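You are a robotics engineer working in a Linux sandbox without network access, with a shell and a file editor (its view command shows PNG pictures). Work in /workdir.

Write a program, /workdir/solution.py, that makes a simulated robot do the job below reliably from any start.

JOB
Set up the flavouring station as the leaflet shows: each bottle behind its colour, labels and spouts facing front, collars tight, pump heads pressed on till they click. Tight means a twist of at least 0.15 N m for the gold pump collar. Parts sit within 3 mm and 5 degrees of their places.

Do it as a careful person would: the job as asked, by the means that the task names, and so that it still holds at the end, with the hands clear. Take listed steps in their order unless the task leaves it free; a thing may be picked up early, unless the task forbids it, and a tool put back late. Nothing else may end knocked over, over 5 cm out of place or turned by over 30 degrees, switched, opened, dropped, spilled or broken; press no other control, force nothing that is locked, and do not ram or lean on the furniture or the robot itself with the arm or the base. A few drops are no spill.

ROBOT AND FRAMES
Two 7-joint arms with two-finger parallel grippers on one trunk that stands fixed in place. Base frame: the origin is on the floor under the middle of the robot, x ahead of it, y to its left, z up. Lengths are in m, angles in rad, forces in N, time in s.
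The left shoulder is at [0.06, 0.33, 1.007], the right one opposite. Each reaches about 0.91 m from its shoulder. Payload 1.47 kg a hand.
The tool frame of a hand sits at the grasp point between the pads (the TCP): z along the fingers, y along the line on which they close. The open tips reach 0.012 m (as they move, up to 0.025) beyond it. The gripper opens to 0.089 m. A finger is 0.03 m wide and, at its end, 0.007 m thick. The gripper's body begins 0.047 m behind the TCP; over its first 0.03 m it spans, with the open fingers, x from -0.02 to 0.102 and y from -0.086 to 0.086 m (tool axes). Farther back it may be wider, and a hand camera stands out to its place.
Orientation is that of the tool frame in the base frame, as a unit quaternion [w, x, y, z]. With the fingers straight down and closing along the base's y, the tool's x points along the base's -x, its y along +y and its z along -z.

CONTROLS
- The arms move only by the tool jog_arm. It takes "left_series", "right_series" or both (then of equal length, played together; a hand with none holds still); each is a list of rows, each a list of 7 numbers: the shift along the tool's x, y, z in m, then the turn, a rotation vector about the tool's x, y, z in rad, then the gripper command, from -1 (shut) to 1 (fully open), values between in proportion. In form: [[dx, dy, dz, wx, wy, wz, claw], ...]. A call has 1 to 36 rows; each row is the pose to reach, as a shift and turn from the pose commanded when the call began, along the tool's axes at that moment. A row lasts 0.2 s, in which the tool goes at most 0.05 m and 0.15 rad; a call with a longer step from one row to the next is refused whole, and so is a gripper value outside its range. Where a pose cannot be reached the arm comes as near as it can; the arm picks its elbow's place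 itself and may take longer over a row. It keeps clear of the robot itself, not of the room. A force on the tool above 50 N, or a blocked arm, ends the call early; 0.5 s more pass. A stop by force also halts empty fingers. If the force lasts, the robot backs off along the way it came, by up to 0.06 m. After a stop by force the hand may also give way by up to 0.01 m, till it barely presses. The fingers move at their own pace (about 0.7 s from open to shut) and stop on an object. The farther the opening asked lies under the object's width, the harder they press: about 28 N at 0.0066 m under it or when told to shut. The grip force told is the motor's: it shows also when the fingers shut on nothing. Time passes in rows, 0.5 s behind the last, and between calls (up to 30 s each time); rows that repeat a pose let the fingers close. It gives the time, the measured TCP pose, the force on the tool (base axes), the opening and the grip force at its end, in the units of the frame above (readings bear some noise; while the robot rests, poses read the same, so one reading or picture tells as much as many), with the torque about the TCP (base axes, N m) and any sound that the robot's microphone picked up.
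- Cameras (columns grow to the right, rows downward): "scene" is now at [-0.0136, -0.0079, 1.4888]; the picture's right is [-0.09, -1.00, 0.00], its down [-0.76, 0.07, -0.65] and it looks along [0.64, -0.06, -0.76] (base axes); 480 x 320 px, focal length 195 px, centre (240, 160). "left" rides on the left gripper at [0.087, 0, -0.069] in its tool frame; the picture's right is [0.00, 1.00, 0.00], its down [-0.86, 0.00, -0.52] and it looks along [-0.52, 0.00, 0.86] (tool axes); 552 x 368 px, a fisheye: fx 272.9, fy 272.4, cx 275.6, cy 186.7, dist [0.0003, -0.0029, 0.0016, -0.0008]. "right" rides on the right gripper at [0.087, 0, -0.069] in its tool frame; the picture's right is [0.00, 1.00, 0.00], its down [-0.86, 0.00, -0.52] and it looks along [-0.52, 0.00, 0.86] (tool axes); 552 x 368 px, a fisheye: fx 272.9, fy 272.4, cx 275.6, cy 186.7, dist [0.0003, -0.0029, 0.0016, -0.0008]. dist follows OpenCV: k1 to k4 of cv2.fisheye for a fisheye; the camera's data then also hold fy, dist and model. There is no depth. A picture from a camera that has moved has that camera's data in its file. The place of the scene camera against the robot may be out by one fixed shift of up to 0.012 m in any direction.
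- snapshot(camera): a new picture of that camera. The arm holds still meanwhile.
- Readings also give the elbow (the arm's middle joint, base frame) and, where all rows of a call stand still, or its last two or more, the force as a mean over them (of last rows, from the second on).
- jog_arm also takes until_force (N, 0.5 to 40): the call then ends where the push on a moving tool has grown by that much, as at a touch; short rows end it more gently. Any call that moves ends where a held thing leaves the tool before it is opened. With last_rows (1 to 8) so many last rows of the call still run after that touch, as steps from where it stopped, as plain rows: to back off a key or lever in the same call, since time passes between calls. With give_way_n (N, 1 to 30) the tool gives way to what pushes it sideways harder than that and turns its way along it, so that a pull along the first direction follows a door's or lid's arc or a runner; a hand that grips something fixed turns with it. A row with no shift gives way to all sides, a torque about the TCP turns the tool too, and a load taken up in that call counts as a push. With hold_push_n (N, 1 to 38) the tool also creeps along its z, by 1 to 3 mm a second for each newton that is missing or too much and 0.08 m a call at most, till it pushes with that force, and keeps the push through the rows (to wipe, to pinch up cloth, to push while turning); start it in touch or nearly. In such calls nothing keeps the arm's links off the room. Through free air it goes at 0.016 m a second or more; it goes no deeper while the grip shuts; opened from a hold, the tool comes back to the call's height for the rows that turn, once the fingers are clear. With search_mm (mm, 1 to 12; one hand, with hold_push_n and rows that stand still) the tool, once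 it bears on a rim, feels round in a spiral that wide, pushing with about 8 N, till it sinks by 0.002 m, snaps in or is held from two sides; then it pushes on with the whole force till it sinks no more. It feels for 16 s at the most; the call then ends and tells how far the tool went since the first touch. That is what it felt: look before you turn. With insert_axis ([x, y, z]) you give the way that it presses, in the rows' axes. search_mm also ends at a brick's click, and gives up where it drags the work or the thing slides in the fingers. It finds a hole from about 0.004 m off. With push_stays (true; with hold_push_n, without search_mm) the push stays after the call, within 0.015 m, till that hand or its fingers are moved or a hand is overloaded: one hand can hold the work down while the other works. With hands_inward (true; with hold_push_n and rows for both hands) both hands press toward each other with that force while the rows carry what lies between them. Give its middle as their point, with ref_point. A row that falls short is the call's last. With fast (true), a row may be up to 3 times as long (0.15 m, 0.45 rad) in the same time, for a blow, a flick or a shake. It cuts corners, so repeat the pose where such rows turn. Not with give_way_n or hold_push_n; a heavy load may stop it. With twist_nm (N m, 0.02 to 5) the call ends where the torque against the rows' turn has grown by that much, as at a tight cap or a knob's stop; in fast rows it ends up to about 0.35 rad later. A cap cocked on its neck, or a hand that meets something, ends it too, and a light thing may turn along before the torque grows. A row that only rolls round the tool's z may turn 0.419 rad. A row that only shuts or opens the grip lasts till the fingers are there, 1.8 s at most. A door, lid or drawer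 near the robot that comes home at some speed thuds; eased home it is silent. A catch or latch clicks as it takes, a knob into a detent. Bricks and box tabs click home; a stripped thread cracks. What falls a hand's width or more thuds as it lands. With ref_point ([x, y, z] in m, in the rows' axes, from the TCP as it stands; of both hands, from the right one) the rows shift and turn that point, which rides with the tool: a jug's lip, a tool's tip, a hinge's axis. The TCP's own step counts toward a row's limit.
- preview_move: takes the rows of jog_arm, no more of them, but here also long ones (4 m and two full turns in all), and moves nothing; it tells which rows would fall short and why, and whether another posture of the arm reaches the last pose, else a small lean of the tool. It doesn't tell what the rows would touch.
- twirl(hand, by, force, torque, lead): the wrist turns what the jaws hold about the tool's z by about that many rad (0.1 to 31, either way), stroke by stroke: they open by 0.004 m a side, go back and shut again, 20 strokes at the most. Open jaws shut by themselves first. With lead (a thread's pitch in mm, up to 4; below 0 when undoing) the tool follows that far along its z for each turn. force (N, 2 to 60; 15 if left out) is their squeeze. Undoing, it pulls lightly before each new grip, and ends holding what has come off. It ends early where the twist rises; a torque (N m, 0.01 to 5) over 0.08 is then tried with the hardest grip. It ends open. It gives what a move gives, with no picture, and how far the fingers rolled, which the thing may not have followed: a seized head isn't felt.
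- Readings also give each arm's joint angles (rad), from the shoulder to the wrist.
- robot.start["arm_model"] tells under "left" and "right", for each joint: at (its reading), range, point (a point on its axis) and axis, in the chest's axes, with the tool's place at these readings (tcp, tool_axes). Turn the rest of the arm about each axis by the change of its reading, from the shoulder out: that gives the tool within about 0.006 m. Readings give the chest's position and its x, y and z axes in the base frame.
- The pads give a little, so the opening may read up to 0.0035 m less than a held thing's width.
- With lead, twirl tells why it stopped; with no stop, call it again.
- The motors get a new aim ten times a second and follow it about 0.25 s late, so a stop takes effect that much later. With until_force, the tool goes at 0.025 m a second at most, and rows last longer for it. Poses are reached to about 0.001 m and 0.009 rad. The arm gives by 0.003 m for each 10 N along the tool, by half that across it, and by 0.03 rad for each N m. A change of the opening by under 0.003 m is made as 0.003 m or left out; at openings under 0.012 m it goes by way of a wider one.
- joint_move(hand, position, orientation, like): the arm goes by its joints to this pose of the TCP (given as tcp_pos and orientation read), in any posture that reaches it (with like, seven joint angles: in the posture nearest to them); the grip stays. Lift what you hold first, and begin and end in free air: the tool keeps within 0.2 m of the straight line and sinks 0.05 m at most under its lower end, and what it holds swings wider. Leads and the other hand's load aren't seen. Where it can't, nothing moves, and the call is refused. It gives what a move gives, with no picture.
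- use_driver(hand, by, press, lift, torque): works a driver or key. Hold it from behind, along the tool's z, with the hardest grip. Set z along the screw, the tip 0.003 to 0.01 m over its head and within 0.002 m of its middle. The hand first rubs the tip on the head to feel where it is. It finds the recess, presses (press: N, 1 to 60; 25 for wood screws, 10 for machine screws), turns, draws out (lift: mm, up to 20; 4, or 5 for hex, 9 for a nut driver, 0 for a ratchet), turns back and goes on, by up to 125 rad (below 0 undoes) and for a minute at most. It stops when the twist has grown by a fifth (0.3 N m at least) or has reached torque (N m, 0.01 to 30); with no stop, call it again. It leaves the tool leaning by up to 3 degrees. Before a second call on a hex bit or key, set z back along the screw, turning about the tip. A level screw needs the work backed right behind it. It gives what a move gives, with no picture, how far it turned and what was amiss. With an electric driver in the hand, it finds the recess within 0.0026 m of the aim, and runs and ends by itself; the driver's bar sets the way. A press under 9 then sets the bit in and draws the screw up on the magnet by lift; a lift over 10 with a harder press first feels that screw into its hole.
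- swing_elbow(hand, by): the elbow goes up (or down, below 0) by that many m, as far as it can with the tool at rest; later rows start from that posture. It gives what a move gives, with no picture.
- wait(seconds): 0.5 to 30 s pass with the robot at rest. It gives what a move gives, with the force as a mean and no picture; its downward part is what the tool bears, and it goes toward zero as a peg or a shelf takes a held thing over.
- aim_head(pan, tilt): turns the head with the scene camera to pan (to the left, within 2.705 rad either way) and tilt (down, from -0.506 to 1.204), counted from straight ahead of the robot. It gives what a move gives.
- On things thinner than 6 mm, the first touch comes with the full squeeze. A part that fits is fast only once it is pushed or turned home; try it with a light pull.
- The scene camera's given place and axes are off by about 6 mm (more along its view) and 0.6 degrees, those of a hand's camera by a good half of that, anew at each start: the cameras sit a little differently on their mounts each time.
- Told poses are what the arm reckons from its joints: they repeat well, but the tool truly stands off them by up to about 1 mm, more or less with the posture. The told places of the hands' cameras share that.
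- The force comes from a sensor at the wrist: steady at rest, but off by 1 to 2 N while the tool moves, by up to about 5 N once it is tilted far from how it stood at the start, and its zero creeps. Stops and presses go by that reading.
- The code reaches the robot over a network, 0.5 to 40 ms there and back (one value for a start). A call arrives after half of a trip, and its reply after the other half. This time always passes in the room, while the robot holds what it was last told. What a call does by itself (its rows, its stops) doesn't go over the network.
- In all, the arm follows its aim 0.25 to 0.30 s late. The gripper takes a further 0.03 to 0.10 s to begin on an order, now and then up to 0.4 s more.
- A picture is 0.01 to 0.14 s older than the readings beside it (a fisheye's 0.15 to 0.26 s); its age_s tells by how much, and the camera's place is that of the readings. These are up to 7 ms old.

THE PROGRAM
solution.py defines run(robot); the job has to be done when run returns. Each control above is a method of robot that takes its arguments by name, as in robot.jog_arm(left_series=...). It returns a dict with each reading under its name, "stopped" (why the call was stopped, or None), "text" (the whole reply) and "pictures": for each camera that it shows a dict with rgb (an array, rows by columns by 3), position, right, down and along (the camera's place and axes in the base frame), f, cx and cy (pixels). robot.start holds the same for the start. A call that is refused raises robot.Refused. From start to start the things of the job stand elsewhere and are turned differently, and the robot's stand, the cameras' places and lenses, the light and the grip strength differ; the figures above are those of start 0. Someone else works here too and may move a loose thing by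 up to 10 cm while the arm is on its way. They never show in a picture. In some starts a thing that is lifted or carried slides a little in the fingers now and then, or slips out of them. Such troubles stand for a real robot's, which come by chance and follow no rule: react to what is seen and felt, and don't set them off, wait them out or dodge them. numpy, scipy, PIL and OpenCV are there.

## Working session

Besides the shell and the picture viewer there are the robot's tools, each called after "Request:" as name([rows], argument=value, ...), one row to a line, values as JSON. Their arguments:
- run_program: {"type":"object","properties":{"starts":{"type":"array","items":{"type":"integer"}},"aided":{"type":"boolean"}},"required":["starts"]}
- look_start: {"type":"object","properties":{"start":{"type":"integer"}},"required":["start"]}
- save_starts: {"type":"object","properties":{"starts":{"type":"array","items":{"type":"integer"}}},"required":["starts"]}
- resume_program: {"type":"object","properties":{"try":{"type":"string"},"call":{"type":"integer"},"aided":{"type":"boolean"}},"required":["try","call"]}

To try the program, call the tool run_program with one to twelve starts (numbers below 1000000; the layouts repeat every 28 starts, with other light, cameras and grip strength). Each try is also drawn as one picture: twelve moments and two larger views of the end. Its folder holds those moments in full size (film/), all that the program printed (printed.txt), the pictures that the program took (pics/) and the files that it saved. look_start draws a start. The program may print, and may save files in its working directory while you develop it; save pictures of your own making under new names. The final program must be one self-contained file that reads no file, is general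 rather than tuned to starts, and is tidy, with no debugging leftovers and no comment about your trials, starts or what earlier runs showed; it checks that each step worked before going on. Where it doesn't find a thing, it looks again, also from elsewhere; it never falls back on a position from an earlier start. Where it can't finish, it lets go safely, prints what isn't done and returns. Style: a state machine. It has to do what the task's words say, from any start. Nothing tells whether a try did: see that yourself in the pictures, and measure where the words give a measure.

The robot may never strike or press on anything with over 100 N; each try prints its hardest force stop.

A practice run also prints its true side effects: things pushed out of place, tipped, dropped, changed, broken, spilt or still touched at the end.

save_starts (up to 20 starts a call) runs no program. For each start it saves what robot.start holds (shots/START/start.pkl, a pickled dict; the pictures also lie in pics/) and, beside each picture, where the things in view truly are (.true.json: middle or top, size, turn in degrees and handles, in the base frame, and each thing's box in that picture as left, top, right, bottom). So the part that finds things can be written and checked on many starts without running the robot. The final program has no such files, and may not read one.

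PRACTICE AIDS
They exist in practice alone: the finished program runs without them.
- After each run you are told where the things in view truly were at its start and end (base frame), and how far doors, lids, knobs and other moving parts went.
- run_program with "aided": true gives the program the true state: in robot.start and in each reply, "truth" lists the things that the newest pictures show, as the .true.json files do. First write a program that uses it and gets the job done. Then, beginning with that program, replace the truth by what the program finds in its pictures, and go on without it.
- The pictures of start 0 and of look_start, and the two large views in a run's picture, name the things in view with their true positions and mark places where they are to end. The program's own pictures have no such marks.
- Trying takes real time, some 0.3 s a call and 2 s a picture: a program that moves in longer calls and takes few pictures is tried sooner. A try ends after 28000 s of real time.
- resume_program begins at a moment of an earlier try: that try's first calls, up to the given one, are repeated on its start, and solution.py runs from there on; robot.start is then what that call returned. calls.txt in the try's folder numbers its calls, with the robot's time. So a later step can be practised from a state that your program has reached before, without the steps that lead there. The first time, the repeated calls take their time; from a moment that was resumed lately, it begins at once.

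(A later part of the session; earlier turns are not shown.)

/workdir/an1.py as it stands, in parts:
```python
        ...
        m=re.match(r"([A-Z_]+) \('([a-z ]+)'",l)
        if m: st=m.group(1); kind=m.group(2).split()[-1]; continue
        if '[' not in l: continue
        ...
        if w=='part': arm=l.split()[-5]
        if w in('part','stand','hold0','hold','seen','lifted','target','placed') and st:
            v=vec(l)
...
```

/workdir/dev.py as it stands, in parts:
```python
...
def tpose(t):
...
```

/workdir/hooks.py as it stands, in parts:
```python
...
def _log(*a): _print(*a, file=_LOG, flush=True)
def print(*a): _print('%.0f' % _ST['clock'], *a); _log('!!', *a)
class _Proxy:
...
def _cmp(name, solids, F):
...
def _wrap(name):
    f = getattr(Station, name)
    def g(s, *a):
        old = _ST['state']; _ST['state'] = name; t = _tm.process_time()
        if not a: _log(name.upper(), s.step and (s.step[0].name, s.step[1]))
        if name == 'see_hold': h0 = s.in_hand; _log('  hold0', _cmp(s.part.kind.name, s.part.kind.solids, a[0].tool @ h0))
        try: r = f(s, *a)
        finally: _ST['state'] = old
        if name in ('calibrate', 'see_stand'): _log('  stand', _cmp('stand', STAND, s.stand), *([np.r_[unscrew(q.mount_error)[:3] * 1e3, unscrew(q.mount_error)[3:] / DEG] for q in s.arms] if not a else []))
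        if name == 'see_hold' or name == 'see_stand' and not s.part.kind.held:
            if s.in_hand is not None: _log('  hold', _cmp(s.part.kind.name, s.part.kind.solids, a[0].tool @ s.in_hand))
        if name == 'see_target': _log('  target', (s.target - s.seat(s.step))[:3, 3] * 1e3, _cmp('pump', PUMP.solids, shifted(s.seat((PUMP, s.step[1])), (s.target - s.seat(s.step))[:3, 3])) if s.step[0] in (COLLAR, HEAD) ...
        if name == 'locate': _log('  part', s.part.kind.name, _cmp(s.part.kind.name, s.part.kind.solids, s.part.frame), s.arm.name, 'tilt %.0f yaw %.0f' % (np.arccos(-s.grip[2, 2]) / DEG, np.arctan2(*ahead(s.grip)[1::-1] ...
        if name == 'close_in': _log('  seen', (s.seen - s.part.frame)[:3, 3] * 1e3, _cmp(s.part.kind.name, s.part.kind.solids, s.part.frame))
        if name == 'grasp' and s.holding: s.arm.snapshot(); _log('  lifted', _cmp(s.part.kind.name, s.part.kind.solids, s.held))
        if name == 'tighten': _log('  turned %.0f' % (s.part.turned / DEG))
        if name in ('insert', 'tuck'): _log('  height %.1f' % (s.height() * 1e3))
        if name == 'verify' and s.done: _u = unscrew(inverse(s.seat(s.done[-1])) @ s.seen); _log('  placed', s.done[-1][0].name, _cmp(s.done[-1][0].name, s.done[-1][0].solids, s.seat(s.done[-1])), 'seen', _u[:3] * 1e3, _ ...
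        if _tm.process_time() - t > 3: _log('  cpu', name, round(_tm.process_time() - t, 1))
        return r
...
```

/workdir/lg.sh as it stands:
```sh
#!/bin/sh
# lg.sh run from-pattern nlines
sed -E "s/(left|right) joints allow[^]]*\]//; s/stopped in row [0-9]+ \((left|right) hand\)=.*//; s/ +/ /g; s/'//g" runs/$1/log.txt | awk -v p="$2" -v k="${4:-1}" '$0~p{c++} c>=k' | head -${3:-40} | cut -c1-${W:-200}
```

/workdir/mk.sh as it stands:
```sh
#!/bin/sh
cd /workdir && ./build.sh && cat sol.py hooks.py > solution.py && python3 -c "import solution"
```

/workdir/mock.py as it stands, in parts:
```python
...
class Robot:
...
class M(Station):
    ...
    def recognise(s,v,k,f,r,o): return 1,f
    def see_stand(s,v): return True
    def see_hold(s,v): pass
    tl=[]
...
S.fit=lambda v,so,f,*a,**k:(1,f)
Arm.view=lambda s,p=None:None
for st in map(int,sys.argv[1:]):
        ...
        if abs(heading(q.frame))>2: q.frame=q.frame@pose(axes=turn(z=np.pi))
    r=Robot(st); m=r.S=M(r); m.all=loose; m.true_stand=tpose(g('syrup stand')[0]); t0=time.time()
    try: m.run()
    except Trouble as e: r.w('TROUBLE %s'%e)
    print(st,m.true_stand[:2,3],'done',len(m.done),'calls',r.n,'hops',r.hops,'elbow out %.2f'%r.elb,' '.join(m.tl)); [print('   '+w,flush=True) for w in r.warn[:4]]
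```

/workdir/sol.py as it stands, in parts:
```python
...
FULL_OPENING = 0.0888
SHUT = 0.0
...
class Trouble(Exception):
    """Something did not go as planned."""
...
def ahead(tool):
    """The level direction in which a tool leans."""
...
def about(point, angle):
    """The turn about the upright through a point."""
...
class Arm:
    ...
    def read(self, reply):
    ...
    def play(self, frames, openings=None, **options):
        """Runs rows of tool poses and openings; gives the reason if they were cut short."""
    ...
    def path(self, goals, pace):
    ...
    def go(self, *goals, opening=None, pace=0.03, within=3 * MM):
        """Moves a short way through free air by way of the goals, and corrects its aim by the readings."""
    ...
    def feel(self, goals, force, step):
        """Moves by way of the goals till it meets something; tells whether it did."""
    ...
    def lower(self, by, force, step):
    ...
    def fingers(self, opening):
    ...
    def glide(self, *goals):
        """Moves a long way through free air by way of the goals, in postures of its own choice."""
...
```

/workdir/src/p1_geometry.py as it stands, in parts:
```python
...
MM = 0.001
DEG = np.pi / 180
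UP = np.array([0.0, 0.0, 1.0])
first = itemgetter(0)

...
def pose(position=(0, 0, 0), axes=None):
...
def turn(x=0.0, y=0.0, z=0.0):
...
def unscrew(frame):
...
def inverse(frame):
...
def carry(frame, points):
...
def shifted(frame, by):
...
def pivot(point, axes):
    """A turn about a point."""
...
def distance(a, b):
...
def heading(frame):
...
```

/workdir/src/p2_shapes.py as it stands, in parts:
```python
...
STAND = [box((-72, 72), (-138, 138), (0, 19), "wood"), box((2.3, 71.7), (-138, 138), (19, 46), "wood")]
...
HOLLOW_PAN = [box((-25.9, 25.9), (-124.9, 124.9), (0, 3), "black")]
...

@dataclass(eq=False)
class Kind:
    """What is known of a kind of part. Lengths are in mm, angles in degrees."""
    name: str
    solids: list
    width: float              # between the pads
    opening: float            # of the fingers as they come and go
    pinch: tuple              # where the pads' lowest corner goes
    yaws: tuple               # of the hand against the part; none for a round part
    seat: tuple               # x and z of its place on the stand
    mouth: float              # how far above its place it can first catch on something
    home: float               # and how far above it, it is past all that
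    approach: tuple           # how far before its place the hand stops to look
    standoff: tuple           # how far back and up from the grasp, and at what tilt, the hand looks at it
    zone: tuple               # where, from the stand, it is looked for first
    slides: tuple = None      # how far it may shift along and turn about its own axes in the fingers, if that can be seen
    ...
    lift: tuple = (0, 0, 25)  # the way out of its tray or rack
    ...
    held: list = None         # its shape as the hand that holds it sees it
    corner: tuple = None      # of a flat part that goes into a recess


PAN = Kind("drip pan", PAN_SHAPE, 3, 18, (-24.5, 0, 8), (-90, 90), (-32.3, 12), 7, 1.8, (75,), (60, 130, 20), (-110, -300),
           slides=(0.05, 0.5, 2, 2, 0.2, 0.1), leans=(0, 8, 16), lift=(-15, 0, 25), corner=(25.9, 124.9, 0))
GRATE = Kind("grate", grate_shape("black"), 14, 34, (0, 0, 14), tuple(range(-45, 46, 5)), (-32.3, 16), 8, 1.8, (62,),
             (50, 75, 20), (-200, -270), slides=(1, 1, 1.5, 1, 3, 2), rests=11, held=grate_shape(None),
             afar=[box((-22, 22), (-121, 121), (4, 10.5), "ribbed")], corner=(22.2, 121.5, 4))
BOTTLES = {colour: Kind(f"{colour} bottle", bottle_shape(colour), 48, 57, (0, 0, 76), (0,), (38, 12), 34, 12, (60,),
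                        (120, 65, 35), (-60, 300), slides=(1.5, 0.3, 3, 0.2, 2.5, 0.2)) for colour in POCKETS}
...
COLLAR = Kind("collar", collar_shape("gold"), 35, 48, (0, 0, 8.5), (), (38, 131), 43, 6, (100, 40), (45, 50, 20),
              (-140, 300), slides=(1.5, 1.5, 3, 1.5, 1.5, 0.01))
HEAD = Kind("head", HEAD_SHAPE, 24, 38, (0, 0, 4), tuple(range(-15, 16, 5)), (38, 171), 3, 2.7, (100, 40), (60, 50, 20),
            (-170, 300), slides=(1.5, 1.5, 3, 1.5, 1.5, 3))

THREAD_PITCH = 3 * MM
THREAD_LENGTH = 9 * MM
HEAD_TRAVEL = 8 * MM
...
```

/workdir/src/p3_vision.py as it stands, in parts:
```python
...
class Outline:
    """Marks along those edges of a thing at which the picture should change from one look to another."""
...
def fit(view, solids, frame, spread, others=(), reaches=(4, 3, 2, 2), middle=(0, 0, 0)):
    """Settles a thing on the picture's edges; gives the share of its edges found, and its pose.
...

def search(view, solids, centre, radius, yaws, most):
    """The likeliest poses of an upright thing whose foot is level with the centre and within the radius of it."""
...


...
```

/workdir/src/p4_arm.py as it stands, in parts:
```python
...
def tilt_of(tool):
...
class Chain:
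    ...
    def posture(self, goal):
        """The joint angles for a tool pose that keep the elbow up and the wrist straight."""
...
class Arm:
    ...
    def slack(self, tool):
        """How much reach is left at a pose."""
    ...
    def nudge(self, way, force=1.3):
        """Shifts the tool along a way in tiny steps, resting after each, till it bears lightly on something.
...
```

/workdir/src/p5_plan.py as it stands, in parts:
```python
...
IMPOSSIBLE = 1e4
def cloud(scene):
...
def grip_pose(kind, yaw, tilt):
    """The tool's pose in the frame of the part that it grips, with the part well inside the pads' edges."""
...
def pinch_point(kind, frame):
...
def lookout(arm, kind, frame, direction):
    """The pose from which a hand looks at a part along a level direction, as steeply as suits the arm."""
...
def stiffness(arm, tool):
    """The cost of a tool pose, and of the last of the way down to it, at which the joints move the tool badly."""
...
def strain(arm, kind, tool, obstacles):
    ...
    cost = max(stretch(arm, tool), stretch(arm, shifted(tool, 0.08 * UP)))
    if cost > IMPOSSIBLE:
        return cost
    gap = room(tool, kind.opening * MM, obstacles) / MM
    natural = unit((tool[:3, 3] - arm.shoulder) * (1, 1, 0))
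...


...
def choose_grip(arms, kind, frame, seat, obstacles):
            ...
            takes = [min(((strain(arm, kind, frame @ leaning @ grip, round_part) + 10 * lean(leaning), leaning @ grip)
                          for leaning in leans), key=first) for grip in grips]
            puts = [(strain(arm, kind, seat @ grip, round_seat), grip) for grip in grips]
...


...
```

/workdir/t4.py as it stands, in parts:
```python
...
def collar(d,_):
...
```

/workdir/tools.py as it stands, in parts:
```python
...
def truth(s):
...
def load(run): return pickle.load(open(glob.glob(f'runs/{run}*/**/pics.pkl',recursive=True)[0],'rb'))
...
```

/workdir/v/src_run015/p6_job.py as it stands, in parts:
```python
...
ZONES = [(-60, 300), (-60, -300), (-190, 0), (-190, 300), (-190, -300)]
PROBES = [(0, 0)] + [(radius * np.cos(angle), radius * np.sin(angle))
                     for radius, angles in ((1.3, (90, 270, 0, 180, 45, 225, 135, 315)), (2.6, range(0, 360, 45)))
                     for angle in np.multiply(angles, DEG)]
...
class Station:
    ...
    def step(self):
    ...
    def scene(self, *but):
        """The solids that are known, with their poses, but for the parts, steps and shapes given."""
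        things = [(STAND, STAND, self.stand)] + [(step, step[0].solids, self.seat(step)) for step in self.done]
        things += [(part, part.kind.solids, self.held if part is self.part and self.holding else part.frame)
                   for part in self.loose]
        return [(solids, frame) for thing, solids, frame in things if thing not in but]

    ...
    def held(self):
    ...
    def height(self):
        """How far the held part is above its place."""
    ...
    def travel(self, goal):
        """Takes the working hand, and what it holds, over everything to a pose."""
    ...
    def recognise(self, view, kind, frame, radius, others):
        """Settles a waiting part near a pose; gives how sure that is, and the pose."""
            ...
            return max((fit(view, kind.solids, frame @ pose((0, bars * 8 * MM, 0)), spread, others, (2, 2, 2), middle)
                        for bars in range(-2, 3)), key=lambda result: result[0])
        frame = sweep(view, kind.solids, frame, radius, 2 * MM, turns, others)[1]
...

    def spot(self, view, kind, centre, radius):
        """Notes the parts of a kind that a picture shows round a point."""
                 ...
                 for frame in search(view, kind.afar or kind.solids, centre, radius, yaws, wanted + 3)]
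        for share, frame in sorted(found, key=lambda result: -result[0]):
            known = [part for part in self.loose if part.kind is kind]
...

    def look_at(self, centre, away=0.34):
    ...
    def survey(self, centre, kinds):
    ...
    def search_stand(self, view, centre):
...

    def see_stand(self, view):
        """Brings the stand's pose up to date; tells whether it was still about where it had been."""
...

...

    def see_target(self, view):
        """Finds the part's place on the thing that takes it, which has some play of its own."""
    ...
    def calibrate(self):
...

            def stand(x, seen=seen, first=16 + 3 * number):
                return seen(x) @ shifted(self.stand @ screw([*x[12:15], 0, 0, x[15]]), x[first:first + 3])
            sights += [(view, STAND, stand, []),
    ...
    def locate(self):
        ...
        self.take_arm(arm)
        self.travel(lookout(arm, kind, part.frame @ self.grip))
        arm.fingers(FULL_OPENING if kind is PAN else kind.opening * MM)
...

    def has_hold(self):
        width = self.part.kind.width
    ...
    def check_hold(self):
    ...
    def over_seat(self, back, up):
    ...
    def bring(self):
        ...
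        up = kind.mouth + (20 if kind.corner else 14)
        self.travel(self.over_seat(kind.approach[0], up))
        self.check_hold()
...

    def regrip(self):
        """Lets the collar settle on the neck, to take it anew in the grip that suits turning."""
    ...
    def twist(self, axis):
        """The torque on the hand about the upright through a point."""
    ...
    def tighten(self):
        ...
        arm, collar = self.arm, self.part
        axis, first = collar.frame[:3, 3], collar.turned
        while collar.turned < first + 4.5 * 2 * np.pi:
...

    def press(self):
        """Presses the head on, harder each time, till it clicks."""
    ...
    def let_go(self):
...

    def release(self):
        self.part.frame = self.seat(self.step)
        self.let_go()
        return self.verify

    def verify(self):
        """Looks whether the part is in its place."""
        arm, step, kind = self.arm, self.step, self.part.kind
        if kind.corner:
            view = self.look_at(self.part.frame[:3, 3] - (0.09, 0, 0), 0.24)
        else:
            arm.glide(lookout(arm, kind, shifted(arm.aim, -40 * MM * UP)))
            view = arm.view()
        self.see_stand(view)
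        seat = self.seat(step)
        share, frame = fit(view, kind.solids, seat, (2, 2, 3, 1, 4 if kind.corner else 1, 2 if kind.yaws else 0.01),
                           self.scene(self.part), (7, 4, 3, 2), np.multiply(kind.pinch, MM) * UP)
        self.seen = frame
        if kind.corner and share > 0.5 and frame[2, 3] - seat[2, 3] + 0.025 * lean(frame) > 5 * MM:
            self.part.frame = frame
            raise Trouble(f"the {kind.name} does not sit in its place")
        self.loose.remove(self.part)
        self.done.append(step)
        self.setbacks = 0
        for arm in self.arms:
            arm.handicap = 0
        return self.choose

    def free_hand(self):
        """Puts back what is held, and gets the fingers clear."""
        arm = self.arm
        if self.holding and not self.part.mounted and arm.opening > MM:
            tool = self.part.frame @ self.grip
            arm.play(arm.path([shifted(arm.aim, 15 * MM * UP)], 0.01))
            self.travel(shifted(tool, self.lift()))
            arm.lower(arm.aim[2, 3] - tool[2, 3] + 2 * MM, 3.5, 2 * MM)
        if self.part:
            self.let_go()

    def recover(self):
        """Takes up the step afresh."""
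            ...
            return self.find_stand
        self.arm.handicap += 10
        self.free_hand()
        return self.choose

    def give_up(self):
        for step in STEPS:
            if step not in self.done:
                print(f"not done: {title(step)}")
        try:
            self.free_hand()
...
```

```bash
cd /workdir && python3 - <<'EOF'
import re
def sub(f,a,b,n=1):
    s=open(f).read(); assert s.count(a)>=1,(f,a); 
    if n==1: assert s.count(a)==1,(f,a,s.count(a))
    open(f,'w').write(s.replace(a,b))
sub('src/p1_geometry.py','first = itemgetter(0)','by_first = itemgetter(0)')
sub('src/p5_plan.py','key=first','key=by_first',0)
sub('src/p2_shapes.py','''    corner: tuple = None      # of a flat part that goes into a recess
''','''    corner: tuple = None      # of a flat part that goes into a recess
    play: float = 0           # and how far that corner can go beyond its place
''')
sub('src/p2_shapes.py','corner=(25.9, 124.9, 0))','corner=(25.9, 124.9, 0),\n           play=0.9)')
sub('src/p2_shapes.py','corner=(22.2, 121.5, 4))','corner=(22.2, 121.5, 4), play=1.8)')
sub('src/p3_vision.py','''def search(view, solids''','''def in_sight(view, solids, frame, others):
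    """Whether a picture would show enough of a thing to judge by."""
    to_camera = inverse(view.camera)
    return len(Outline(view, solids, to_camera @ frame, [(s, to_camera @ f) for s, f in others]).points) >= 14


def search(view, solids''')

f='src/p6_job.py'
s=open(f).read()
def cut(a,b,new):
    global s
    i=s.index(a); j=s.index(b,i) if b else len(s)
    s=s[:i]+new+s[j:]
s=s.replace('key=lambda result: result[0]','key=by_first').replace('key=lambda result: -result[0]','key=by_first, reverse=True')
cut('PROBES = ','\n\n@dataclass','''PROBES = [(0, 0), (0, 0), (0, 1.5), (0, -1.5), (1.5, 0), (-1.5, 0), (2, 2), (-2, -2), (2, -2), (-2, 2)]
MOST_SETBACKS = 8
TIGHT = 0.24
''')
cut('        things = [(STAND, STAND','        things += [(part','''        things = [(STAND, STAND, self.stand)]
        things += [(step, HOLLOW_PAN if step[0] is PAN else step[0].solids, self.seat(step)) for step in self.done]
''')
cut('    def see_stand','    def see_target','''    def see_stand(self, view, squarely=False):
        """Brings the stand's pose up to date; tells whether it was still about where it had been.
        Small shifts are believed only from a picture taken squarely from the front."""
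        share, frame = fit(view, STAND, self.stand, (2, 2, 0.5, 0.02, 0.02, 1), self.scene(STAND))
        if share < 0.55:
            share, frame = self.search_stand(view, self.stand[:3, 3])
        shift = distance(frame, self.stand) if share > 0.55 else 0
        if shift > (0 if squarely else 9 * MM):
            self.stand = pose(np.r_[frame[:2, 3], self.stand[2, 3]], turn(z=heading(frame)))
        return shift < 9 * MM

    def see_hold(self):
        """Looks how the part sits in the fingers; tells whether that changed what is known of it."""
        kind = self.part.kind
        self.check_hold()
        if not kind.slides:
            return False
        view, shape, others = self.arm.view(), kind.held or kind.solids, self.scene(self.part)
        frame, middle = view.tool @ self.in_hand, np.multiply(kind.pinch, MM)
        to_beat = 0.6
        if not kind.corner:
            to_beat = max(to_beat, 0.15 + fit(view, shape, frame, [0.3] * 6, others, (2,), middle)[0])
        for drop in (0, 4, 8):
            share, found = fit(view, shape, shifted(frame, -drop * MM * UP), kind.slides, others, (6, 4, 3, 2), middle)
            if share > to_beat:
                self.in_hand = inverse(view.tool) @ found
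                return True
        return False

''')
s=s.replace('def stand(x, seen=seen, first=16 + 3 * number):','def stand(x, seen=seen, slot=16 + 3 * number):').replace('x[first:first + 3]','x[slot:slot + 3]')
cut('        self.travel(lookout(arm, kind, part.frame @ self.grip))','    def has_hold','''        self.travel(lookout(arm, kind, part.frame, ahead(part.frame @ self.grip)))
        arm.fingers(FULL_OPENING if kind is PAN else kind.opening * MM)
        view = arm.view()
        share, frame = self.recognise(view, kind, part.frame, 10 * MM, self.scene(part))
        if share > 0.55:
            part.frame = frame
        elif not part.mounted:
            self.loose.remove(part)
            self.spot(view, kind, part.frame[:3, 3], 0.12)
            raise Trouble(f"the {kind.name} is not where it was")
        return self.close_in

    def close_in(self):
        """Goes to just above the part and makes sure that it is still there."""
        arm, part, kind = self.arm, self.part, self.part.kind
        if kind is PAN:
            arm.fingers(kind.opening * MM)
        top = cloud([(kind.solids, part.frame)])[:, 2].max() - pinch_point(kind, part.frame)[2]
        arm.glide(shifted(part.frame @ self.grip, (top + (32 if part.mounted and kind is COLLAR else 12) * MM) * UP))
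        view, others = arm.view(), self.scene(part)
        if in_sight(view, kind.solids, part.frame, others):
            share, frame = fit(view, kind.solids, part.frame, (2, 2, 0.5, 0.1, 0.1, 1 if kind.yaws else 0.01), others,
                               middle=np.multiply(kind.pinch, MM) * UP)
            if share < 0.3 and not part.mounted:
                raise Trouble(f"the {kind.name} has been moved")
            if share > 0.65 and kind is not GRATE:
                part.frame = frame
        return self.grasp

    def grasp(self):
        arm, part, kind = self.arm, self.part, self.part.kind
        tool = part.frame @ self.grip
        arm.go(shifted(tool, (arm.aim[2, 3] - tool[2, 3] - 4 * MM) * UP), within=MM)
        if arm.lower(arm.aim[2, 3] - tool[2, 3], 6, 4 * MM) and arm.tool[2, 3] > tool[2, 3] + 3 * MM:
            raise Trouble(f"the fingers met something on the way to the {kind.name}")
        if part.mounted and kind is COLLAR:
            return self.tighten
        arm.fingers(SHUT)
        self.check_hold()
        between_pads = carry(inverse(arm.tool), pinch_point(kind, part.frame)) * (1, 0, 1)
        self.in_hand = pose(between_pads, self.put[:3, :3].T) @ pose(np.multiply(kind.pinch, -MM))
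        if part.mounted:
            return self.press
        lift = np.multiply(kind.lift, MM)
        arm.go(shifted(arm.aim, 8 * MM * UP), shifted(arm.aim, lift), pace=0.015)
        self.check_hold()
        return self.bring

''')
cut('        self.travel(self.over_seat(kind.approach[0]','    def regrip','''        for _ in range(2):
            self.travel(self.over_seat(kind.approach[0], up))
            self.check_hold()
            view = arm.view()
            if self.see_stand(view, squarely=kind is GRATE or kind in BOTTLES.values()):
                break
        for back in kind.approach[1:]:
            arm.glide(self.over_seat(back, up))
            view = arm.view()
        self.see_target(view)
        return self.tuck if kind.corner else self.insert

    def hover(self, place):
        """Takes the held part to a pose near by, looks at it, and makes up for how it has slid in the fingers."""
        arm = self.arm
        goal = place @ inverse(self.in_hand)
        rise = goal[2, 3] - arm.aim[2, 3]
        arm.go(shifted(arm.aim, rise * UP) if rise > 0 else shifted(goal, -rise * UP), goal, pace=0.02, within=0.8 * MM)
        if self.see_hold():
            arm.go(place @ inverse(self.in_hand), pace=0.02, within=0.8 * MM)

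    def tuck(self):
        """Dips one corner of a flat part into its recess, feels for the two walls, and lays the part level along them."""
        arm, kind = self.arm, self.part.kind
        side = np.sign(ahead(arm.aim)[1]) or 1
        corner = np.multiply(kind.corner, (MM, side * MM, MM))

        def place(back, aside, depth, pitch, roll):
            shift = np.array([-back, -side * aside, kind.mouth - depth]) * MM
            return self.target @ pose(shift) @ pivot(corner, turn(y=pitch * DEG) @ turn(x=-side * roll * DEG))

        def jams(*stages):
            return arm.feel([place(*stage) @ inverse(self.in_hand) for stage in stages], 7, MM)
        for gap in (3.5, 5, 5):
            self.hover(place(gap, gap, -12, 8, 2.2))
            if jams((gap, gap, 3.5, 8, 2.2)):
                continue
            aside = gap + 0.3 - 2 * gap * arm.nudge(2 * gap * MM * side * self.target[:3, 1])
            if jams((gap, aside, 3.5, 8, 0)):
                continue
            back = gap - 2 * gap * arm.nudge(2 * gap * MM * self.target[:3, 0])
            if not jams((back, aside, 3.5, 0, 0), (back + kind.play / 2, aside + kind.play, 4.5, 0, 0)):
                arm.lower(self.height() + 2 * MM, 4, MM)
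            if self.height() < kind.home * MM:
                return self.release
        raise Trouble(f"the {kind.name} catches {self.height() / MM:.0f} mm above its place")

    def insert(self):
        """Lowers the part into its place; where it catches, lifts it a little and tries round about."""
        arm, kind = self.arm, self.part.kind
        clear = (kind.mouth + 12) * MM
        for x, y in PROBES:
            self.hover(shifted(self.target, (x * MM, y * MM, clear)))
            if self.height() < 20 * MM or not arm.lower(self.height() - 8 * MM, 3.5, 3 * MM):
                arm.lower(self.height() + 4 * MM, 3.5, 1.5 * MM)
            self.check_hold()
            if self.height() < kind.home * MM:
                self.part.mounted = kind in (COLLAR, HEAD)
                self.part.frame = self.target
                return {COLLAR: self.regrip, HEAD: self.press}.get(kind, self.release)
            clear = self.height() + 5 * MM
        raise Trouble(f"the {kind.name} catches {self.height() / MM:.0f} mm above its place")

''')
cut('        axis, first = collar.frame','    def press','''        axis, most = collar.frame[:3, 3], collar.turned + 1.5 * THREAD_ANGLE

        def turned(tool, angle):
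            """A tool pose screwed along the thread; below zero is on."""
            return shifted(pivot(axis, turn(z=angle)) @ tool, THREAD_LENGTH * angle / THREAD_ANGLE * UP)

        def sweep_to(tool, angle, pace):
            return [turned(tool, part) for part in np.linspace(0, angle, int(abs(angle) / pace) + 2)[1:]]
        while collar.turned < most:
            sunk = THREAD_LENGTH * min(collar.turned / THREAD_ANGLE, 1)
            collar.frame = pose(np.r_[axis[:2], self.seat(self.step, fast=False)[2, 3] - sunk])
            start = collar.frame @ self.grip
            back = heading(start @ inverse(arm.aim))
            if back > 5 * DEG:
                arm.fingers(COLLAR.opening * MM)
                arm.play(sweep_to(arm.aim, back, 7 * DEG))
            arm.go(start, within=MM)
            arm.fingers(SHUT)
            self.check_hold()
            idle = self.twist(axis)
            pace = (6 if collar.turned + self.stroke < 0.93 * THREAD_ANGLE else 2) * DEG
            stop = arm.play(sweep_to(shifted(start, -0.8 * MM * UP), -self.stroke, pace), twist_nm=0.2)
            angle = heading(start @ inverse(arm.tool))
            if stop and collar.turned + angle < 0.8 * THREAD_ANGLE:
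                arm.play(sweep_to(arm.aim, angle, 6 * DEG), twist_nm=0.5)
                raise Trouble("the collar binds before it is down")
            collar.turned += angle
            for _ in range(8 if stop else 0):
                if self.twist(axis) - idle > TIGHT:
                    return self.release
                arm.play([turned(arm.aim, -1 * DEG)] * 3)
        raise Trouble("the collar does not get tight")

''')
cut('    def release','    def recover','''    def release(self):
        self.part.frame = self.seat(self.step)
        self.let_go()
        return self.tick_off if self.part.mounted else self.verify

    def verify(self):
        """Looks whether the part is in its place."""
        arm, kind = self.arm, self.part.kind
        if kind.corner:
            view = self.look_at(self.part.frame[:3, 3] - (0.09, 0, 0), 0.24)
        else:
            arm.glide(lookout(arm, kind, self.part.frame, ahead(arm.aim)))
            view = arm.view()
        self.see_stand(view)
        seat = self.seat(self.step)
        share, self.part.frame = fit(view, kind.solids, seat, (2, 2, 2, 0.5, 2 if kind.corner else 0.5, 1 if kind.yaws else 0.01),
                                     self.scene(self.part), (3, 2, 2), np.multiply(kind.pinch, MM) * UP)
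        if share < 0.35 or kind is PAN and self.part.frame[2, 3] > seat[2, 3] + 2.2 * MM:
            raise Trouble(f"the {kind.name} does not sit in its place")
        return self.tick_off

    def tick_off(self):
        self.loose.remove(self.part)
        self.done.append(self.step)
        self.setbacks = 0
        for arm in self.arms:
            arm.handicap = 0
        return self.choose

    def free_hand(self):
        """Puts back what is held, and gets the fingers clear."""
        arm, part = self.arm, self.part
        if self.holding and not part.mounted and self.has_hold():
            tool = part.frame @ self.grip
            arm.play(arm.path([shifted(arm.aim, 15 * MM * UP)], 0.01))
            self.travel(shifted(tool, np.multiply(part.kind.lift, MM)))
            arm.feel([shifted(tool, 8 * MM * UP), shifted(tool, -2 * MM * UP)], 3.5, 2 * MM)
        if part:
            self.let_go()

''')
cut('        self.arm.handicap += 10','    def give_up','''        self.arm.handicap += 10
        lost = self.held[:3, 3] if self.holding and not self.part.mounted and not self.has_hold() else None
        self.free_hand()
        if lost is not None:
            self.loose.remove(self.part)
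            self.survey(np.r_[lost[:2], self.stand[2, 3]], [self.part.kind])
        return self.choose

''')
open(f,'w').write(s)
sub('src/p2_shapes.py','THREAD_PITCH = 3 * MM\n','THREAD_ANGLE = 1080 * DEG\n')

h='hooks.py'
sub(h,'''        if name == 'see_hold': h0 = s.in_hand; _log('  hold0', _cmp(s.part.kind.name, s.part.kind.solids, a[0].tool @ h0))
        try: r = f(s, *a)''','''        if name == 'see_hold': h0 = s.in_hand
        try: r = f(s, *a, **kw)''')
sub(h,'def g(s, *a):','def g(s, *a, **kw):')
sub(h,"if not a: _log(name.upper()","if not a and name != 'see_hold': _log(name.upper()")
sub(h,'''        if name == 'see_hold' or name == 'see_stand' and not s.part.kind.held:
            if s.in_hand is not None: _log('  hold', _cmp(s.part.kind.name, s.part.kind.solids, a[0].tool @ s.in_hand))
''','''        if name == 'see_hold' and s.part.kind.slides: _log('  hold0', _cmp(s.part.kind.name, s.part.kind.solids, s.arm.tool @ h0))
        if name == 'see_hold' and r: _log('  hold', _cmp(s.part.kind.name, s.part.kind.solids, s.held))
        if name == 'see_stand' and s.holding: _log('  carried', _cmp(s.part.kind.name, s.part.kind.solids, s.held))
''')
sub(h,"_log('  seen', (s.seen - s.part.frame)[:3, 3] * 1e3, _cmp(","_log('  seen', _cmp(")
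sub(h,'''        if name == 'verify' and s.done: _u = unscrew(inverse(s.seat(s.done[-1])) @ s.seen); _log('  placed', s.done[-1][0].name, _cmp(s.done[-1][0].name, s.done[-1][0].solids, s.seat(s.done[-1])), 'seen', _u[:3] * 1e3, _u[3:] / DEG)''',
'''        if name == 'verify': _u = unscrew(inverse(s.seat(s.step)) @ s.part.frame); _log('  placed', s.step[0].name, _cmp(s.step[0].name, s.step[0].solids, s.seat(s.step)), 'seen', _u[:3] * 1e3, _u[3:] / DEG)''')
sub('mock.py','def see_stand(s,v): return True','def see_stand(s,v,squarely=0): return True')
sub('mock.py','def see_hold(s,v): pass','def see_hold(s): pass')
sub('mock.py','Arm.view=lambda','S.in_sight=lambda *a:True\nArm.view=lambda')
sub('an1.py',"'lifted',","'lifted','carried',")
sub('an1.py',"st=m.group(1); kind","st=m.group(1); kind")
EOF
./build.sh && python3 -m pyflakes sol.py 2>/dev/null; time python3 mock.py 0
```

```text
0 [ 0.64 -0.1 ] done 18 calls 778 hops 275 elbow out 0.18 r20 r15 l20 l20 l30 r20 r20 r20 r20 r20 l15 l20/100 l20 r20/100 l25 r20/100 r20 r20/100 l15 l20 r20 r20
real	1m12.089s
user	1m11.674s
sys	0m0.375s
```

```bash
cd /workdir && python3 - <<'EOF'
s=open('mock.py').read()
s=s.replace('''    r=Robot(st);''','''    tg=g('grate')[0]['tilt']
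    if tg>3: loose[1].frame=loose[1].frame@pose((0,0,.007))@pose(axes=turn(y=-tg*DEG*(1 if st%4 else -1)))
    if st%2: loose[0].frame=shifted(loose[0].frame,(.03,0,0))
    r=Robot(st);''')
s=s.replace("'done',len(m.done)","'gt',tg,'done',len(m.done)")
open('mock.py','w').write(s)
EOF
export OMP_NUM_THREADS=1 OPENBLAS_NUM_THREADS=1
(python3 mock.py $(seq 1 2 27) > v/m1.txt 2>&1 &) ; (python3 mock.py $(seq 2 2 26) > v/m2.txt 2>&1 &); sleep 570; cat v/m1.txt v/m2.txt
```

```text
(no output)
```

```bash
cd /workdir && sleep 420; cat v/m1.txt v/m2.txt; ps aux | grep mock | head
```

```text
1 [0.64 0.06] gt 0 done 18 calls 765 hops 262 elbow out 0.13 r21 r10 l20 l20 l20 l20 l20 r25 r20 r20 l15 l20/100 l15 l20/100 l15 l20/100 l15 r20/100 l15 l15 l15 l20
3 [0.74 0.06] gt 0 done 18 calls 884 hops 283 elbow out 0.21 r26 r20 l20 l25 l30 l40 l45 r40 r35 r30 l20 l30/95 l25 l30/50 l30 l40/50 l35 r35/90 l25 l25 l30 l40
5 [0.69 0.1 ] gt 0 done 18 calls 753 hops 268 elbow out 0.14 r21 r15 l20 l20 l20 l20 l20 l30 r30 r25 l20 l20/100 l20 l20/100 l20 l20/100 l20 r30/100 l20 l20 l20 l25
7 [0.74 0.01] gt 17 done 18 calls 950 hops 309 elbow out 0.21 r21 r25 l20 l30 l35 l50 r45 r35 r30 r25 l25 l30/90 l30 l30/40 l35 r35/45 l45 r30/90 l25 l30 l40 l45
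9 [0.64 0.06] gt 0 done 18 calls 756 hops 253 elbow out 0.13 r21 r15 l20 l20 l20 l20 l20 r25 r20 r20 l15 l20/100 l15 l20/100 l15 l20/100 l15 r20/100 l15 l15 l15 l20
11 [ 0.69 -0.04] gt 0 done 18 calls 814 hops 292 elbow out 0.16 r21 r15 l20 l25 l30 r30 r30 r20 r20 r20 l20 l20/100 l25 r20/70 l40 r20/100 r20 r20/100 l20 l25 l40 r20
13 [0.73 0.06] gt 17 done 18 calls 917 hops 286 elbow out 0.16 r21 r20 l20 l20 l30 l35 l35 r40 r35 r25 l20 l20/90 l25 l20/50 l30 l30/40 l35 r35/95 l20 l25 l30 l40
15 [ 0.69 -0.04] gt 0 done 18 calls 810 hops 294 elbow out 0.16 r21 r15 l20 l25 l30 r30 r30 r20 r20 r20 l20 l20/100 l25 r20/70 l40 r20/100 r20 r20/100 l20 l25 l40 r20
17 [0.74 0.06] gt 0 done 18 calls 886 hops 280 elbow out 0.21 r26 r20 l20 l25 l30 l40 l35 r40 r35 r30 l20 l30/95 l25 l30/50 l30 l40/50 l35 r35/90 l25 l25 l30 l40
19 [ 0.74 -0.04] gt 10 done 18 calls 933 hops 317 elbow out 0.19 r21 r10 l25 l35 l45 r45 r40 r30 r25 r20 l30 l35/90 l35 r40/45 l40 r30/50 r20 r25/90 l30 l35 l45 r25
21 [ 0.74 -0.04] gt 0 done 18 calls 928 hops 307 elbow out 0.19 r21 r20 l25 l35 l45 r45 r40 r30 r25 r20 l25 l35/95 l35 r35/40 l40 r30/50 r20 r30/95 l30 l35 l45 r25
23 [0.69 0.1 ] gt 1 done 18 calls 759 hops 268 elbow out 0.12 r21 r15 l20 l20 l20 l20 l25 r40 r30 r25 l20 l20/100 l20 l20/100 l20 l20/100 l20 r30/100 l20 l20 l20 l25
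25 [0.64 0.01] gt 17 done 18 calls 771 hops 280 elbow out 0.16 r21 r50 l20 l20 l20 l25 r25 r20 r20 r20 l15 l20/100 l15 l20/100 l15 l20/100 l20 r20/100 l15 l15 l15 l25
   grate close_in J4 [ 0.41 -0.39  0.86] [-0.16 -0.41 -0.02  2.99 -0.01  0.12  0.  ]
   grate close_in J4 [ 0.41 -0.39  0.84] [-0.15 -0.24 -0.02  3.12 -0.03 -0.41  0.02]
   grate close_in J4 [ 0.41 -0.38  0.83] [-0.14  0.22 -0.01  3.13 -0.01 -1.09  0.01]
   grate close_in J4 [ 0.42 -0.37  0.82] [-0.12  0.73  0.    3.01  0.   -1.69  0.  ]
27 [0.69 0.1 ] gt 0 done 18 calls 762 hops 265 elbow out 0.13 r21 r15 l20 l20 l20 l20 l20 l30 r30 r25 l20 l20/100 l20 l20/100 l20 l20/100 l20 r30/100 l20 l20 l20 l25
2 [ 0.64 -0.1 ] gt 0 done 18 calls 769 hops 284 elbow out 0.18 r20 r15 l20 l20 l30 r20 r20 r20 r20 r20 l15 l20/100 l20 r20/100 l25 r20/100 r20 r20/100 l15 l20 r20 r20
4 [0.64 0.06] gt 0 done 18 calls 736 hops 251 elbow out 0.13 r20 r15 l20 l20 l20 l20 l20 r25 r20 r20 l20 l20/100 l15 l20/100 l15 l20/100 l20 r20/100 l15 l15 l15 l20
6 [0.74 0.06] gt 0 done 18 calls 887 hops 281 elbow out 0.21 r25 r20 l20 l25 l30 l40 l40 r40 r35 r30 l20 l30/95 l25 l30/50 l30 l40/50 l35 r35/90 l25 l25 l30 l40
8 [0.64 0.01] gt 0 done 18 calls 760 hops 263 elbow out 0.16 r20 r10 l20 l20 l20 l25 r25 r20 r20 r20 l15 l20/100 l15 l20/100 l15 l20/100 l20 r20/100 l15 l15 l15 r20
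10 [0.74 0.1 ] gt 5 done 18 calls 865 hops 289 elbow out 0.15 r35 l20 l20 l20 l25 l30 l30 l40 r40 r35 l20 l20/90 l20 l20/70 l25 l30/50 l30 r50/100 l20 l25 l30 l35
12 [0.74 0.1 ] gt 0 done 18 calls 872 hops 296 elbow out 0.15 r35 r25 l20 l20 l25 l30 l35 r50 r40 r35 l20 l20/90 l20 l20/70 l25 l30/50 l30 r50/100 l20 l25 l30 l35
14 [0.64 0.01] gt 3 done 18 calls 757 hops 260 elbow out 0.16 r20 r10 l20 l20 l20 l25 r25 r20 r20 r20 l15 l20/100 l15 l20/100 l15 l20/100 l20 r20/100 l15 l15 l15 r20
16 [ 0.74 -0.04] gt 17 done 18 calls 945 hops 319 elbow out 0.19 r20 r20 l25 l35 l45 r45 r40 r30 r25 r20 l25 l35/90 l35 r35/40 l40 r30/50 r20 r30/95 l30 l35 l45 r25
18 [0.64 0.06] gt 5 done 18 calls 743 hops 252 elbow out 0.13 r20 r10 l20 l20 l20 l20 l20 r25 r20 r20 l20 l20/100 l15 l20/100 l15 l20/100 l15 r20/100 l15 l15 l15 l20
20 [0.69 0.01] gt 1 done 18 calls 797 hops 290 elbow out 0.18 r20 r15 l20 l20 l25 l35 r35 r25 r20 r20 l20 l20/100 l20 l20/90 l25 r20/85 l30 r20/100 l20 l20 l25 l40
22 [0.64 0.01] gt 0 done 18 calls 765 hops 262 elbow out 0.16 r20 r15 l20 l20 l20 l25 r25 r20 r20 r20 l15 l20/100 l15 l20/100 l15 l20/100 l20 r20/100 l15 l15 l15 l25
24 [0.74 0.01] gt 0 done 18 calls 943 hops 302 elbow out 0.21 r20 r20 l20 l30 l35 l50 r45 r35 r30 r25 l25 l30/90 l30 l30/40 l35 r35/45 l45 r30/90 l25 l30 l35 l45
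26 [0.64 0.1 ] gt 0 done 18 calls 753 hops 250 elbow out 0.13 r20 r15 l20 l20 l20 l20 l20 r30 r20 r20 l20 l20/100 l20 l20/100 l15 l20/100 l15 l20/100 l20 l15 l15 l15
agent     5225  0.0  0.0   4320  2680 ?        S    00:19   0:00 grep mock
```

```bash
cd /workdir && cat > t20.py <<'EOF'
from dev import *
st=pickle.load(open('shots/25/start.pkl','rb'))
print(np.array(st['arm_model']['right']['range']))
class R: start=st
arms=[Arm(R,n) for n in('left','right')]
T=truth(25); g=lambda n:[t for t in T if n in t['name']][0]
print(g('grate'))
F=tpose(g('grate'))
if abs(heading(F))>2: F=F@pose(axes=turn(z=np.pi))
F=F@pose((0,0,.007))@pose(axes=turn(y=-17*DEG))
a=arms[1]
for tilt in (5,10,15,20,30,50):
    for yaw in (-45,-30,-15,0,15,30,45):
        t=F@grip_pose(GRATE,yaw*DEG,tilt*DEG)
        print(tilt,yaw,'J4 %.2f %.2f'%(a.chain.posture(t)[3],a.chain.posture(shifted(t,.05*UP))[3]),'slack %.0f'%(a.slack(t)*1e3),'stiff %.0f'%stiffness(a,t),end=' | ')
    print()
EOF
python3 t20.py
```

```text
[[-3.05  3.05]
 [-2.02  2.06]
 [-3.05  3.05]
 [-0.05  3.16]
 [-3.05  3.05]
 [-1.66  3.11]
 [-3.05  3.05]]
{'name': 'steel drip grate', 'centre': [0.437, -0.363, 0.769], 'size': [0.242, 0.044, 0.025], 'yaw': -82.0, 'tilt': 17, 'foot_top_z': [0.75, 0.788], 'box': [52, 77, 191, 147]}
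5 -45 J4 2.90 2.89 slack 22 stiff 62 | 5 -30 J4 2.90 2.89 slack 21 stiff 63 | 5 -15 J4 2.90 2.89 slack 20 stiff 60 | 5 0 J4 2.90 2.89 slack 21 stiff 56 | 5 15 J4 2.89 2.88 slack 23 stiff 50 | 5 30 J4 2.88 2.87 slack 26 stiff 45 | 5 45 J4 2.86 2.86 slack 30 stiff 40 | 
10 -45 J4 2.95 2.95 slack 3 stiff 75 | 10 -30 J4 2.96 2.96 slack -1 stiff 75 | 10 -15 J4 2.93 2.97 slack -2 stiff 66 | 10 0 J4 2.88 2.96 slack -0 stiff 49 | 10 15 J4 2.80 2.94 slack 5 stiff 31 | 10 30 J4 2.69 2.91 slack 12 stiff 14 | 10 45 J4 2.59 2.88 slack 22 stiff 4 | 
15 -45 J4 2.97 3.00 slack -14 stiff 71 | 15 -30 J4 3.01 3.03 slack -22 stiff 84 | 15 -15 J4 3.01 3.03 slack -24 stiff 82 | 15 0 J4 2.97 3.02 slack -20 stiff 66 | 15 15 J4 2.90 3.00 slack -12 stiff 43 | 15 30 J4 2.78 2.96 slack 1 stiff 17 | 15 45 J4 2.65 2.90 slack 16 stiff 2 | 
20 -45 J4 3.00 3.05 slack -29 stiff 77 | 20 -30 J4 3.04 3.08 slack -39 stiff 99 | 20 -15 J4 3.05 3.08 slack -42 stiff 100 | 20 0 J4 3.01 3.07 slack -37 stiff 84 | 20 15 J4 2.94 3.04 slack -25 stiff 54 | 20 30 J4 2.83 2.99 slack -8 stiff 20 | 20 45 J4 2.67 2.92 slack 13 stiff 0 | 
30 -45 J4 3.02 3.02 slack -51 stiff 84 | 30 -30 J4 3.06 3.12 slack -68 stiff 105 | 30 -15 J4 3.06 3.14 slack -73 stiff 107 | 30 0 J4 3.04 3.09 slack -64 stiff 95 | 30 15 J4 2.97 2.97 slack -45 stiff 65 | 30 30 J4 2.84 2.80 slack -18 stiff 22 | 30 45 J4 2.66 2.62 slack 13 stiff 0 | 
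50 -45 J4 2.88 2.98 slack -51 stiff 33 | 50 -30 J4 2.91 3.05 slack -79 stiff 41 | 50 -15 J4 2.90 3.05 slack -87 stiff 40 | 50 0 J4 2.87 3.02 slack -73 stiff 31 | 50 15 J4 2.79 2.94 slack -42 stiff 12 | 50 30 J4 2.51 2.76 slack -1 stiff 0 | 50 45 J4 2.33 2.55 slack 43 stiff 0 | 
```

```bash
cd /workdir && cat runs/01[3-5]*/log.txt | grep -o ' J \[[^]]*\]' | tr -d 'J[]' | awk '{print $4}' | sort -n | uniq -c | tail -5; W=170 ./lg.sh 015_start53 'CHOOSE .*grate' 40
```

```text
    167 2.6
    102 2.7
     56 2.8
     22 2.9
     24 3.
CHOOSE (grate, None)
 #79 117.8 join r n=0 [491.2 -14. 937.8] F [ 0. -0.1 -0.4] T 0.05 -0.03 0.00 op 88.8 J [ 0.5 -0. 0.1 2.4 -0. 0.2 0. ] 
 #80 119.7 join r n=0 [ 471.9 -137.3 962.1] F [-0.4 -0.8 -0.9] T 0.14 -0.08 0.05 op 88.8 J [ 0.4 -0.3 0.1 2.5 0. 0.5 0. ] 
 #81 120.7 join r n=0 [ 451.5 -261.6 986.8] F [-0.3 -0.1 -0.3] T 0.04 -0.06 0.00 op 88.8 J [ 0.2 -0.5 0. 2.6 0. 0.7 -0. ] 
 #82 122.4 jog_ r n=2 [ 451.7 -262.3 986.8] F [-0.3 -0.2 -0.3] T 0.04 -0.07 0.01 op 88.8 J [ 0.2 -0.5 0. 2.6 0. 0.7 -0. ] 
 #83 pic 15
 cpu choose 4.8
LOCATE (grate, None)
 #84 130.4 join r n=0 [ 436.8 -300.7 977.3] F [ 0.1 -0.3 -0.5] T 0.06 -0.01 0.02 op 88.8 J [ 0.2 -0.7 -0.2 2.8 0.1 0.5 -0.4] 
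 #85 131.7 join r n=0 [ 421.9 -338.2 968.7] F [-0.4 -0.7 -0.1] T 0.09 -0.03 0.05 op 88.8 J [ 0.3 -0.8 -0.5 2.9 0.2 0.4 -0.9] 
 #86 133.0 join r n=0 [ 407.9 -376.1 959.5] F [ 0. -0.3 -0.2] T 0.05 -0.01 0.03 op 88.8 J [ 0.3 -0.9 -0.9 2.9 0.3 0.5 -1.5] 
 #87 134.3 join r n=0 [ 392.7 -413.7 950.3] F [-0.2 -0.4 -0.1] T 0.05 -0.01 0.03 op 88.8 J [ 0.4 -1. -1.2 2.8 0.4 0.7 -2. ] 
 #88 135.4 join r n=0 [ 393.3 -413.6 950.4] F [-0.1 -0.1 -0.3] T 0.04 -0.03 0.03 op 88.8 J [ 0.3 -1.1 -1.1 3. 0.2 0.4 -1.7] 
!! locate: it found no way there; nothing moved
RECOVER (grate, None)
 #89 136.4 jog_ r n=2 [ 393.3 -413.6 950.3] F [-0.3 -0.5 -0.3] T 0.06 -0.05 0.04 op 88.8 J [ 0.3 -1.1 -1.1 3. 0.2 0.4 -1.7] 
 #90 137.9 jog_ r n=5 [ 393.1 -413.7 1000.4] F [-0.3 -0.1 -0.3] T 0.04 -0.04 0.00 op 88.8 J [ 0.2 -1.2 -1. 3. 0.3 0.5 -1.5] 
CHOOSE (grate, None)
LOCATE (grate, None)
 #91 140.5 join r n=0 [ 392.6 -414.2 950.4] F [-0.2 -0.2 -0.1] T 0.03 0.00 0.01 op 88.8 J [ 0.4 -1. -1.2 2.8 0.4 0.7 -2. ] 
 #92 141.6 join r n=0 [ 393. -413.8 950.1] F [-0.3 0. -0.2] T 0.02 -0.02 0.00 op 88.8 J [ 0.3 -1.1 -1.1 3. 0.2 0.4 -1.7] 
!! locate: it found no way there; nothing moved
RECOVER (grate, None)
 #93 142.5 jog_ r n=2 [ 393.1 -414. 950.1] F [ 0. -0.4 -0.2] T 0.05 -0.01 0.05 op 88.8 J [ 0.3 -1.1 -1.1 3. 0.2 0.4 -1.7] 
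 #94 144.1 jog_ r n=5 [ 392.6 -413.8 1000.4] F [-0.4 -0.3 -0.2] T 0.04 -0.04 0.01 op 88.8 J [ 0.2 -1.2 -1. 3. 0.3 0.5 -1.5] 
CHOOSE (grate, None)
LOCATE (grate, None)
 #95 146.8 join r n=0 [ 392.6 -414.4 949.7] F [ 0. -0.5 -0.1] T 0.06 0.01 0.07 op 88.8 J [ 0.4 -1. -1.2 2.8 0.4 0.7 -2. ] 
 #96 147.8 join r n=0 [ 392.7 -413.8 950. ] F [ 0. -0.4 0.1] T 0.04 0.01 0.05 op 88.8 J [ 0.3 -1.1 -1.1 3. 0.2 0.4 -1.7] 
!! locate: it found no way there; nothing moved
RECOVER (grate, None)
 #97 148.8 jog_ r n=2 [ 392.8 -414.2 950.1] F [ 0.3 -0.3 0. ] T 0.03 0.03 0.06 op 88.8 J [ 0.3 -1.1 -1.1 3. 0.2 0.4 -1.7] 
 #98 150.3 jog_ r n=5 [ 392.8 -413.9 1000.4] F [-0.2 0.1 -0.2] T 0.02 -0.02 -0.02 op 88.8 J [ 0.2 -1.2 -1. 3. 0.3 0.5 -1.5] 
CHOOSE (grate, None)
LOCATE (grate, None)
 #99 152.9 join r n=0 [ 392.6 -413.9 950.4] F [-0.3 0. -0.2] T 0.04 -0.03 -0.01 op 88.8 J [ 0.4 -1. -1.2 2.8 0.4 0.7 -2. ] 
 #100 154.0 join r n=0 [ 392.8 -414.3 950.2] F [ 0.1 0. -0.3] T 0.04 -0.02 0.02 op 88.8 J [ 0.2 -1.1 -1.1 3. 0.2 0.4 -1.7] 
!! locate: it found no way there; nothing moved
RECOVER (grate, None)
 #101 155.0 jog_ r n=2 [ 392.8 -414.4 950.1] F [ 0.1 -0.2 -0.3] T 0.04 -0.02 0.03 op 88.8 J [ 0.3 -1.1 -1.1 3. 0.2 0.4 -1.7] 
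```

```bash
cd /workdir && python3 - <<'EOF'
def sub(f,a,b):
    s=open(f).read(); assert s.count(a)==1,(f,a,s.count(a)); open(f,'w').write(s.replace(a,b))
sub('src/p5_plan.py','''    if cost > IMPOSSIBLE:
        return cost
''','''    if cost > IMPOSSIBLE or tilt_of(tool) > 55 * DEG:
        return IMPOSSIBLE
''')
EOF
./mk.sh; python3 mock.py 25
```

```text
25 [0.64 0.01] gt 17 done 18 calls 761 hops 270 elbow out 0.16 r21 r10 l20 l20 l20 l25 r25 r20 r20 r20 l15 l20/100 l15 l20/100 l15 l20/100 l20 r20/100 l15 l15 l15 l25
```

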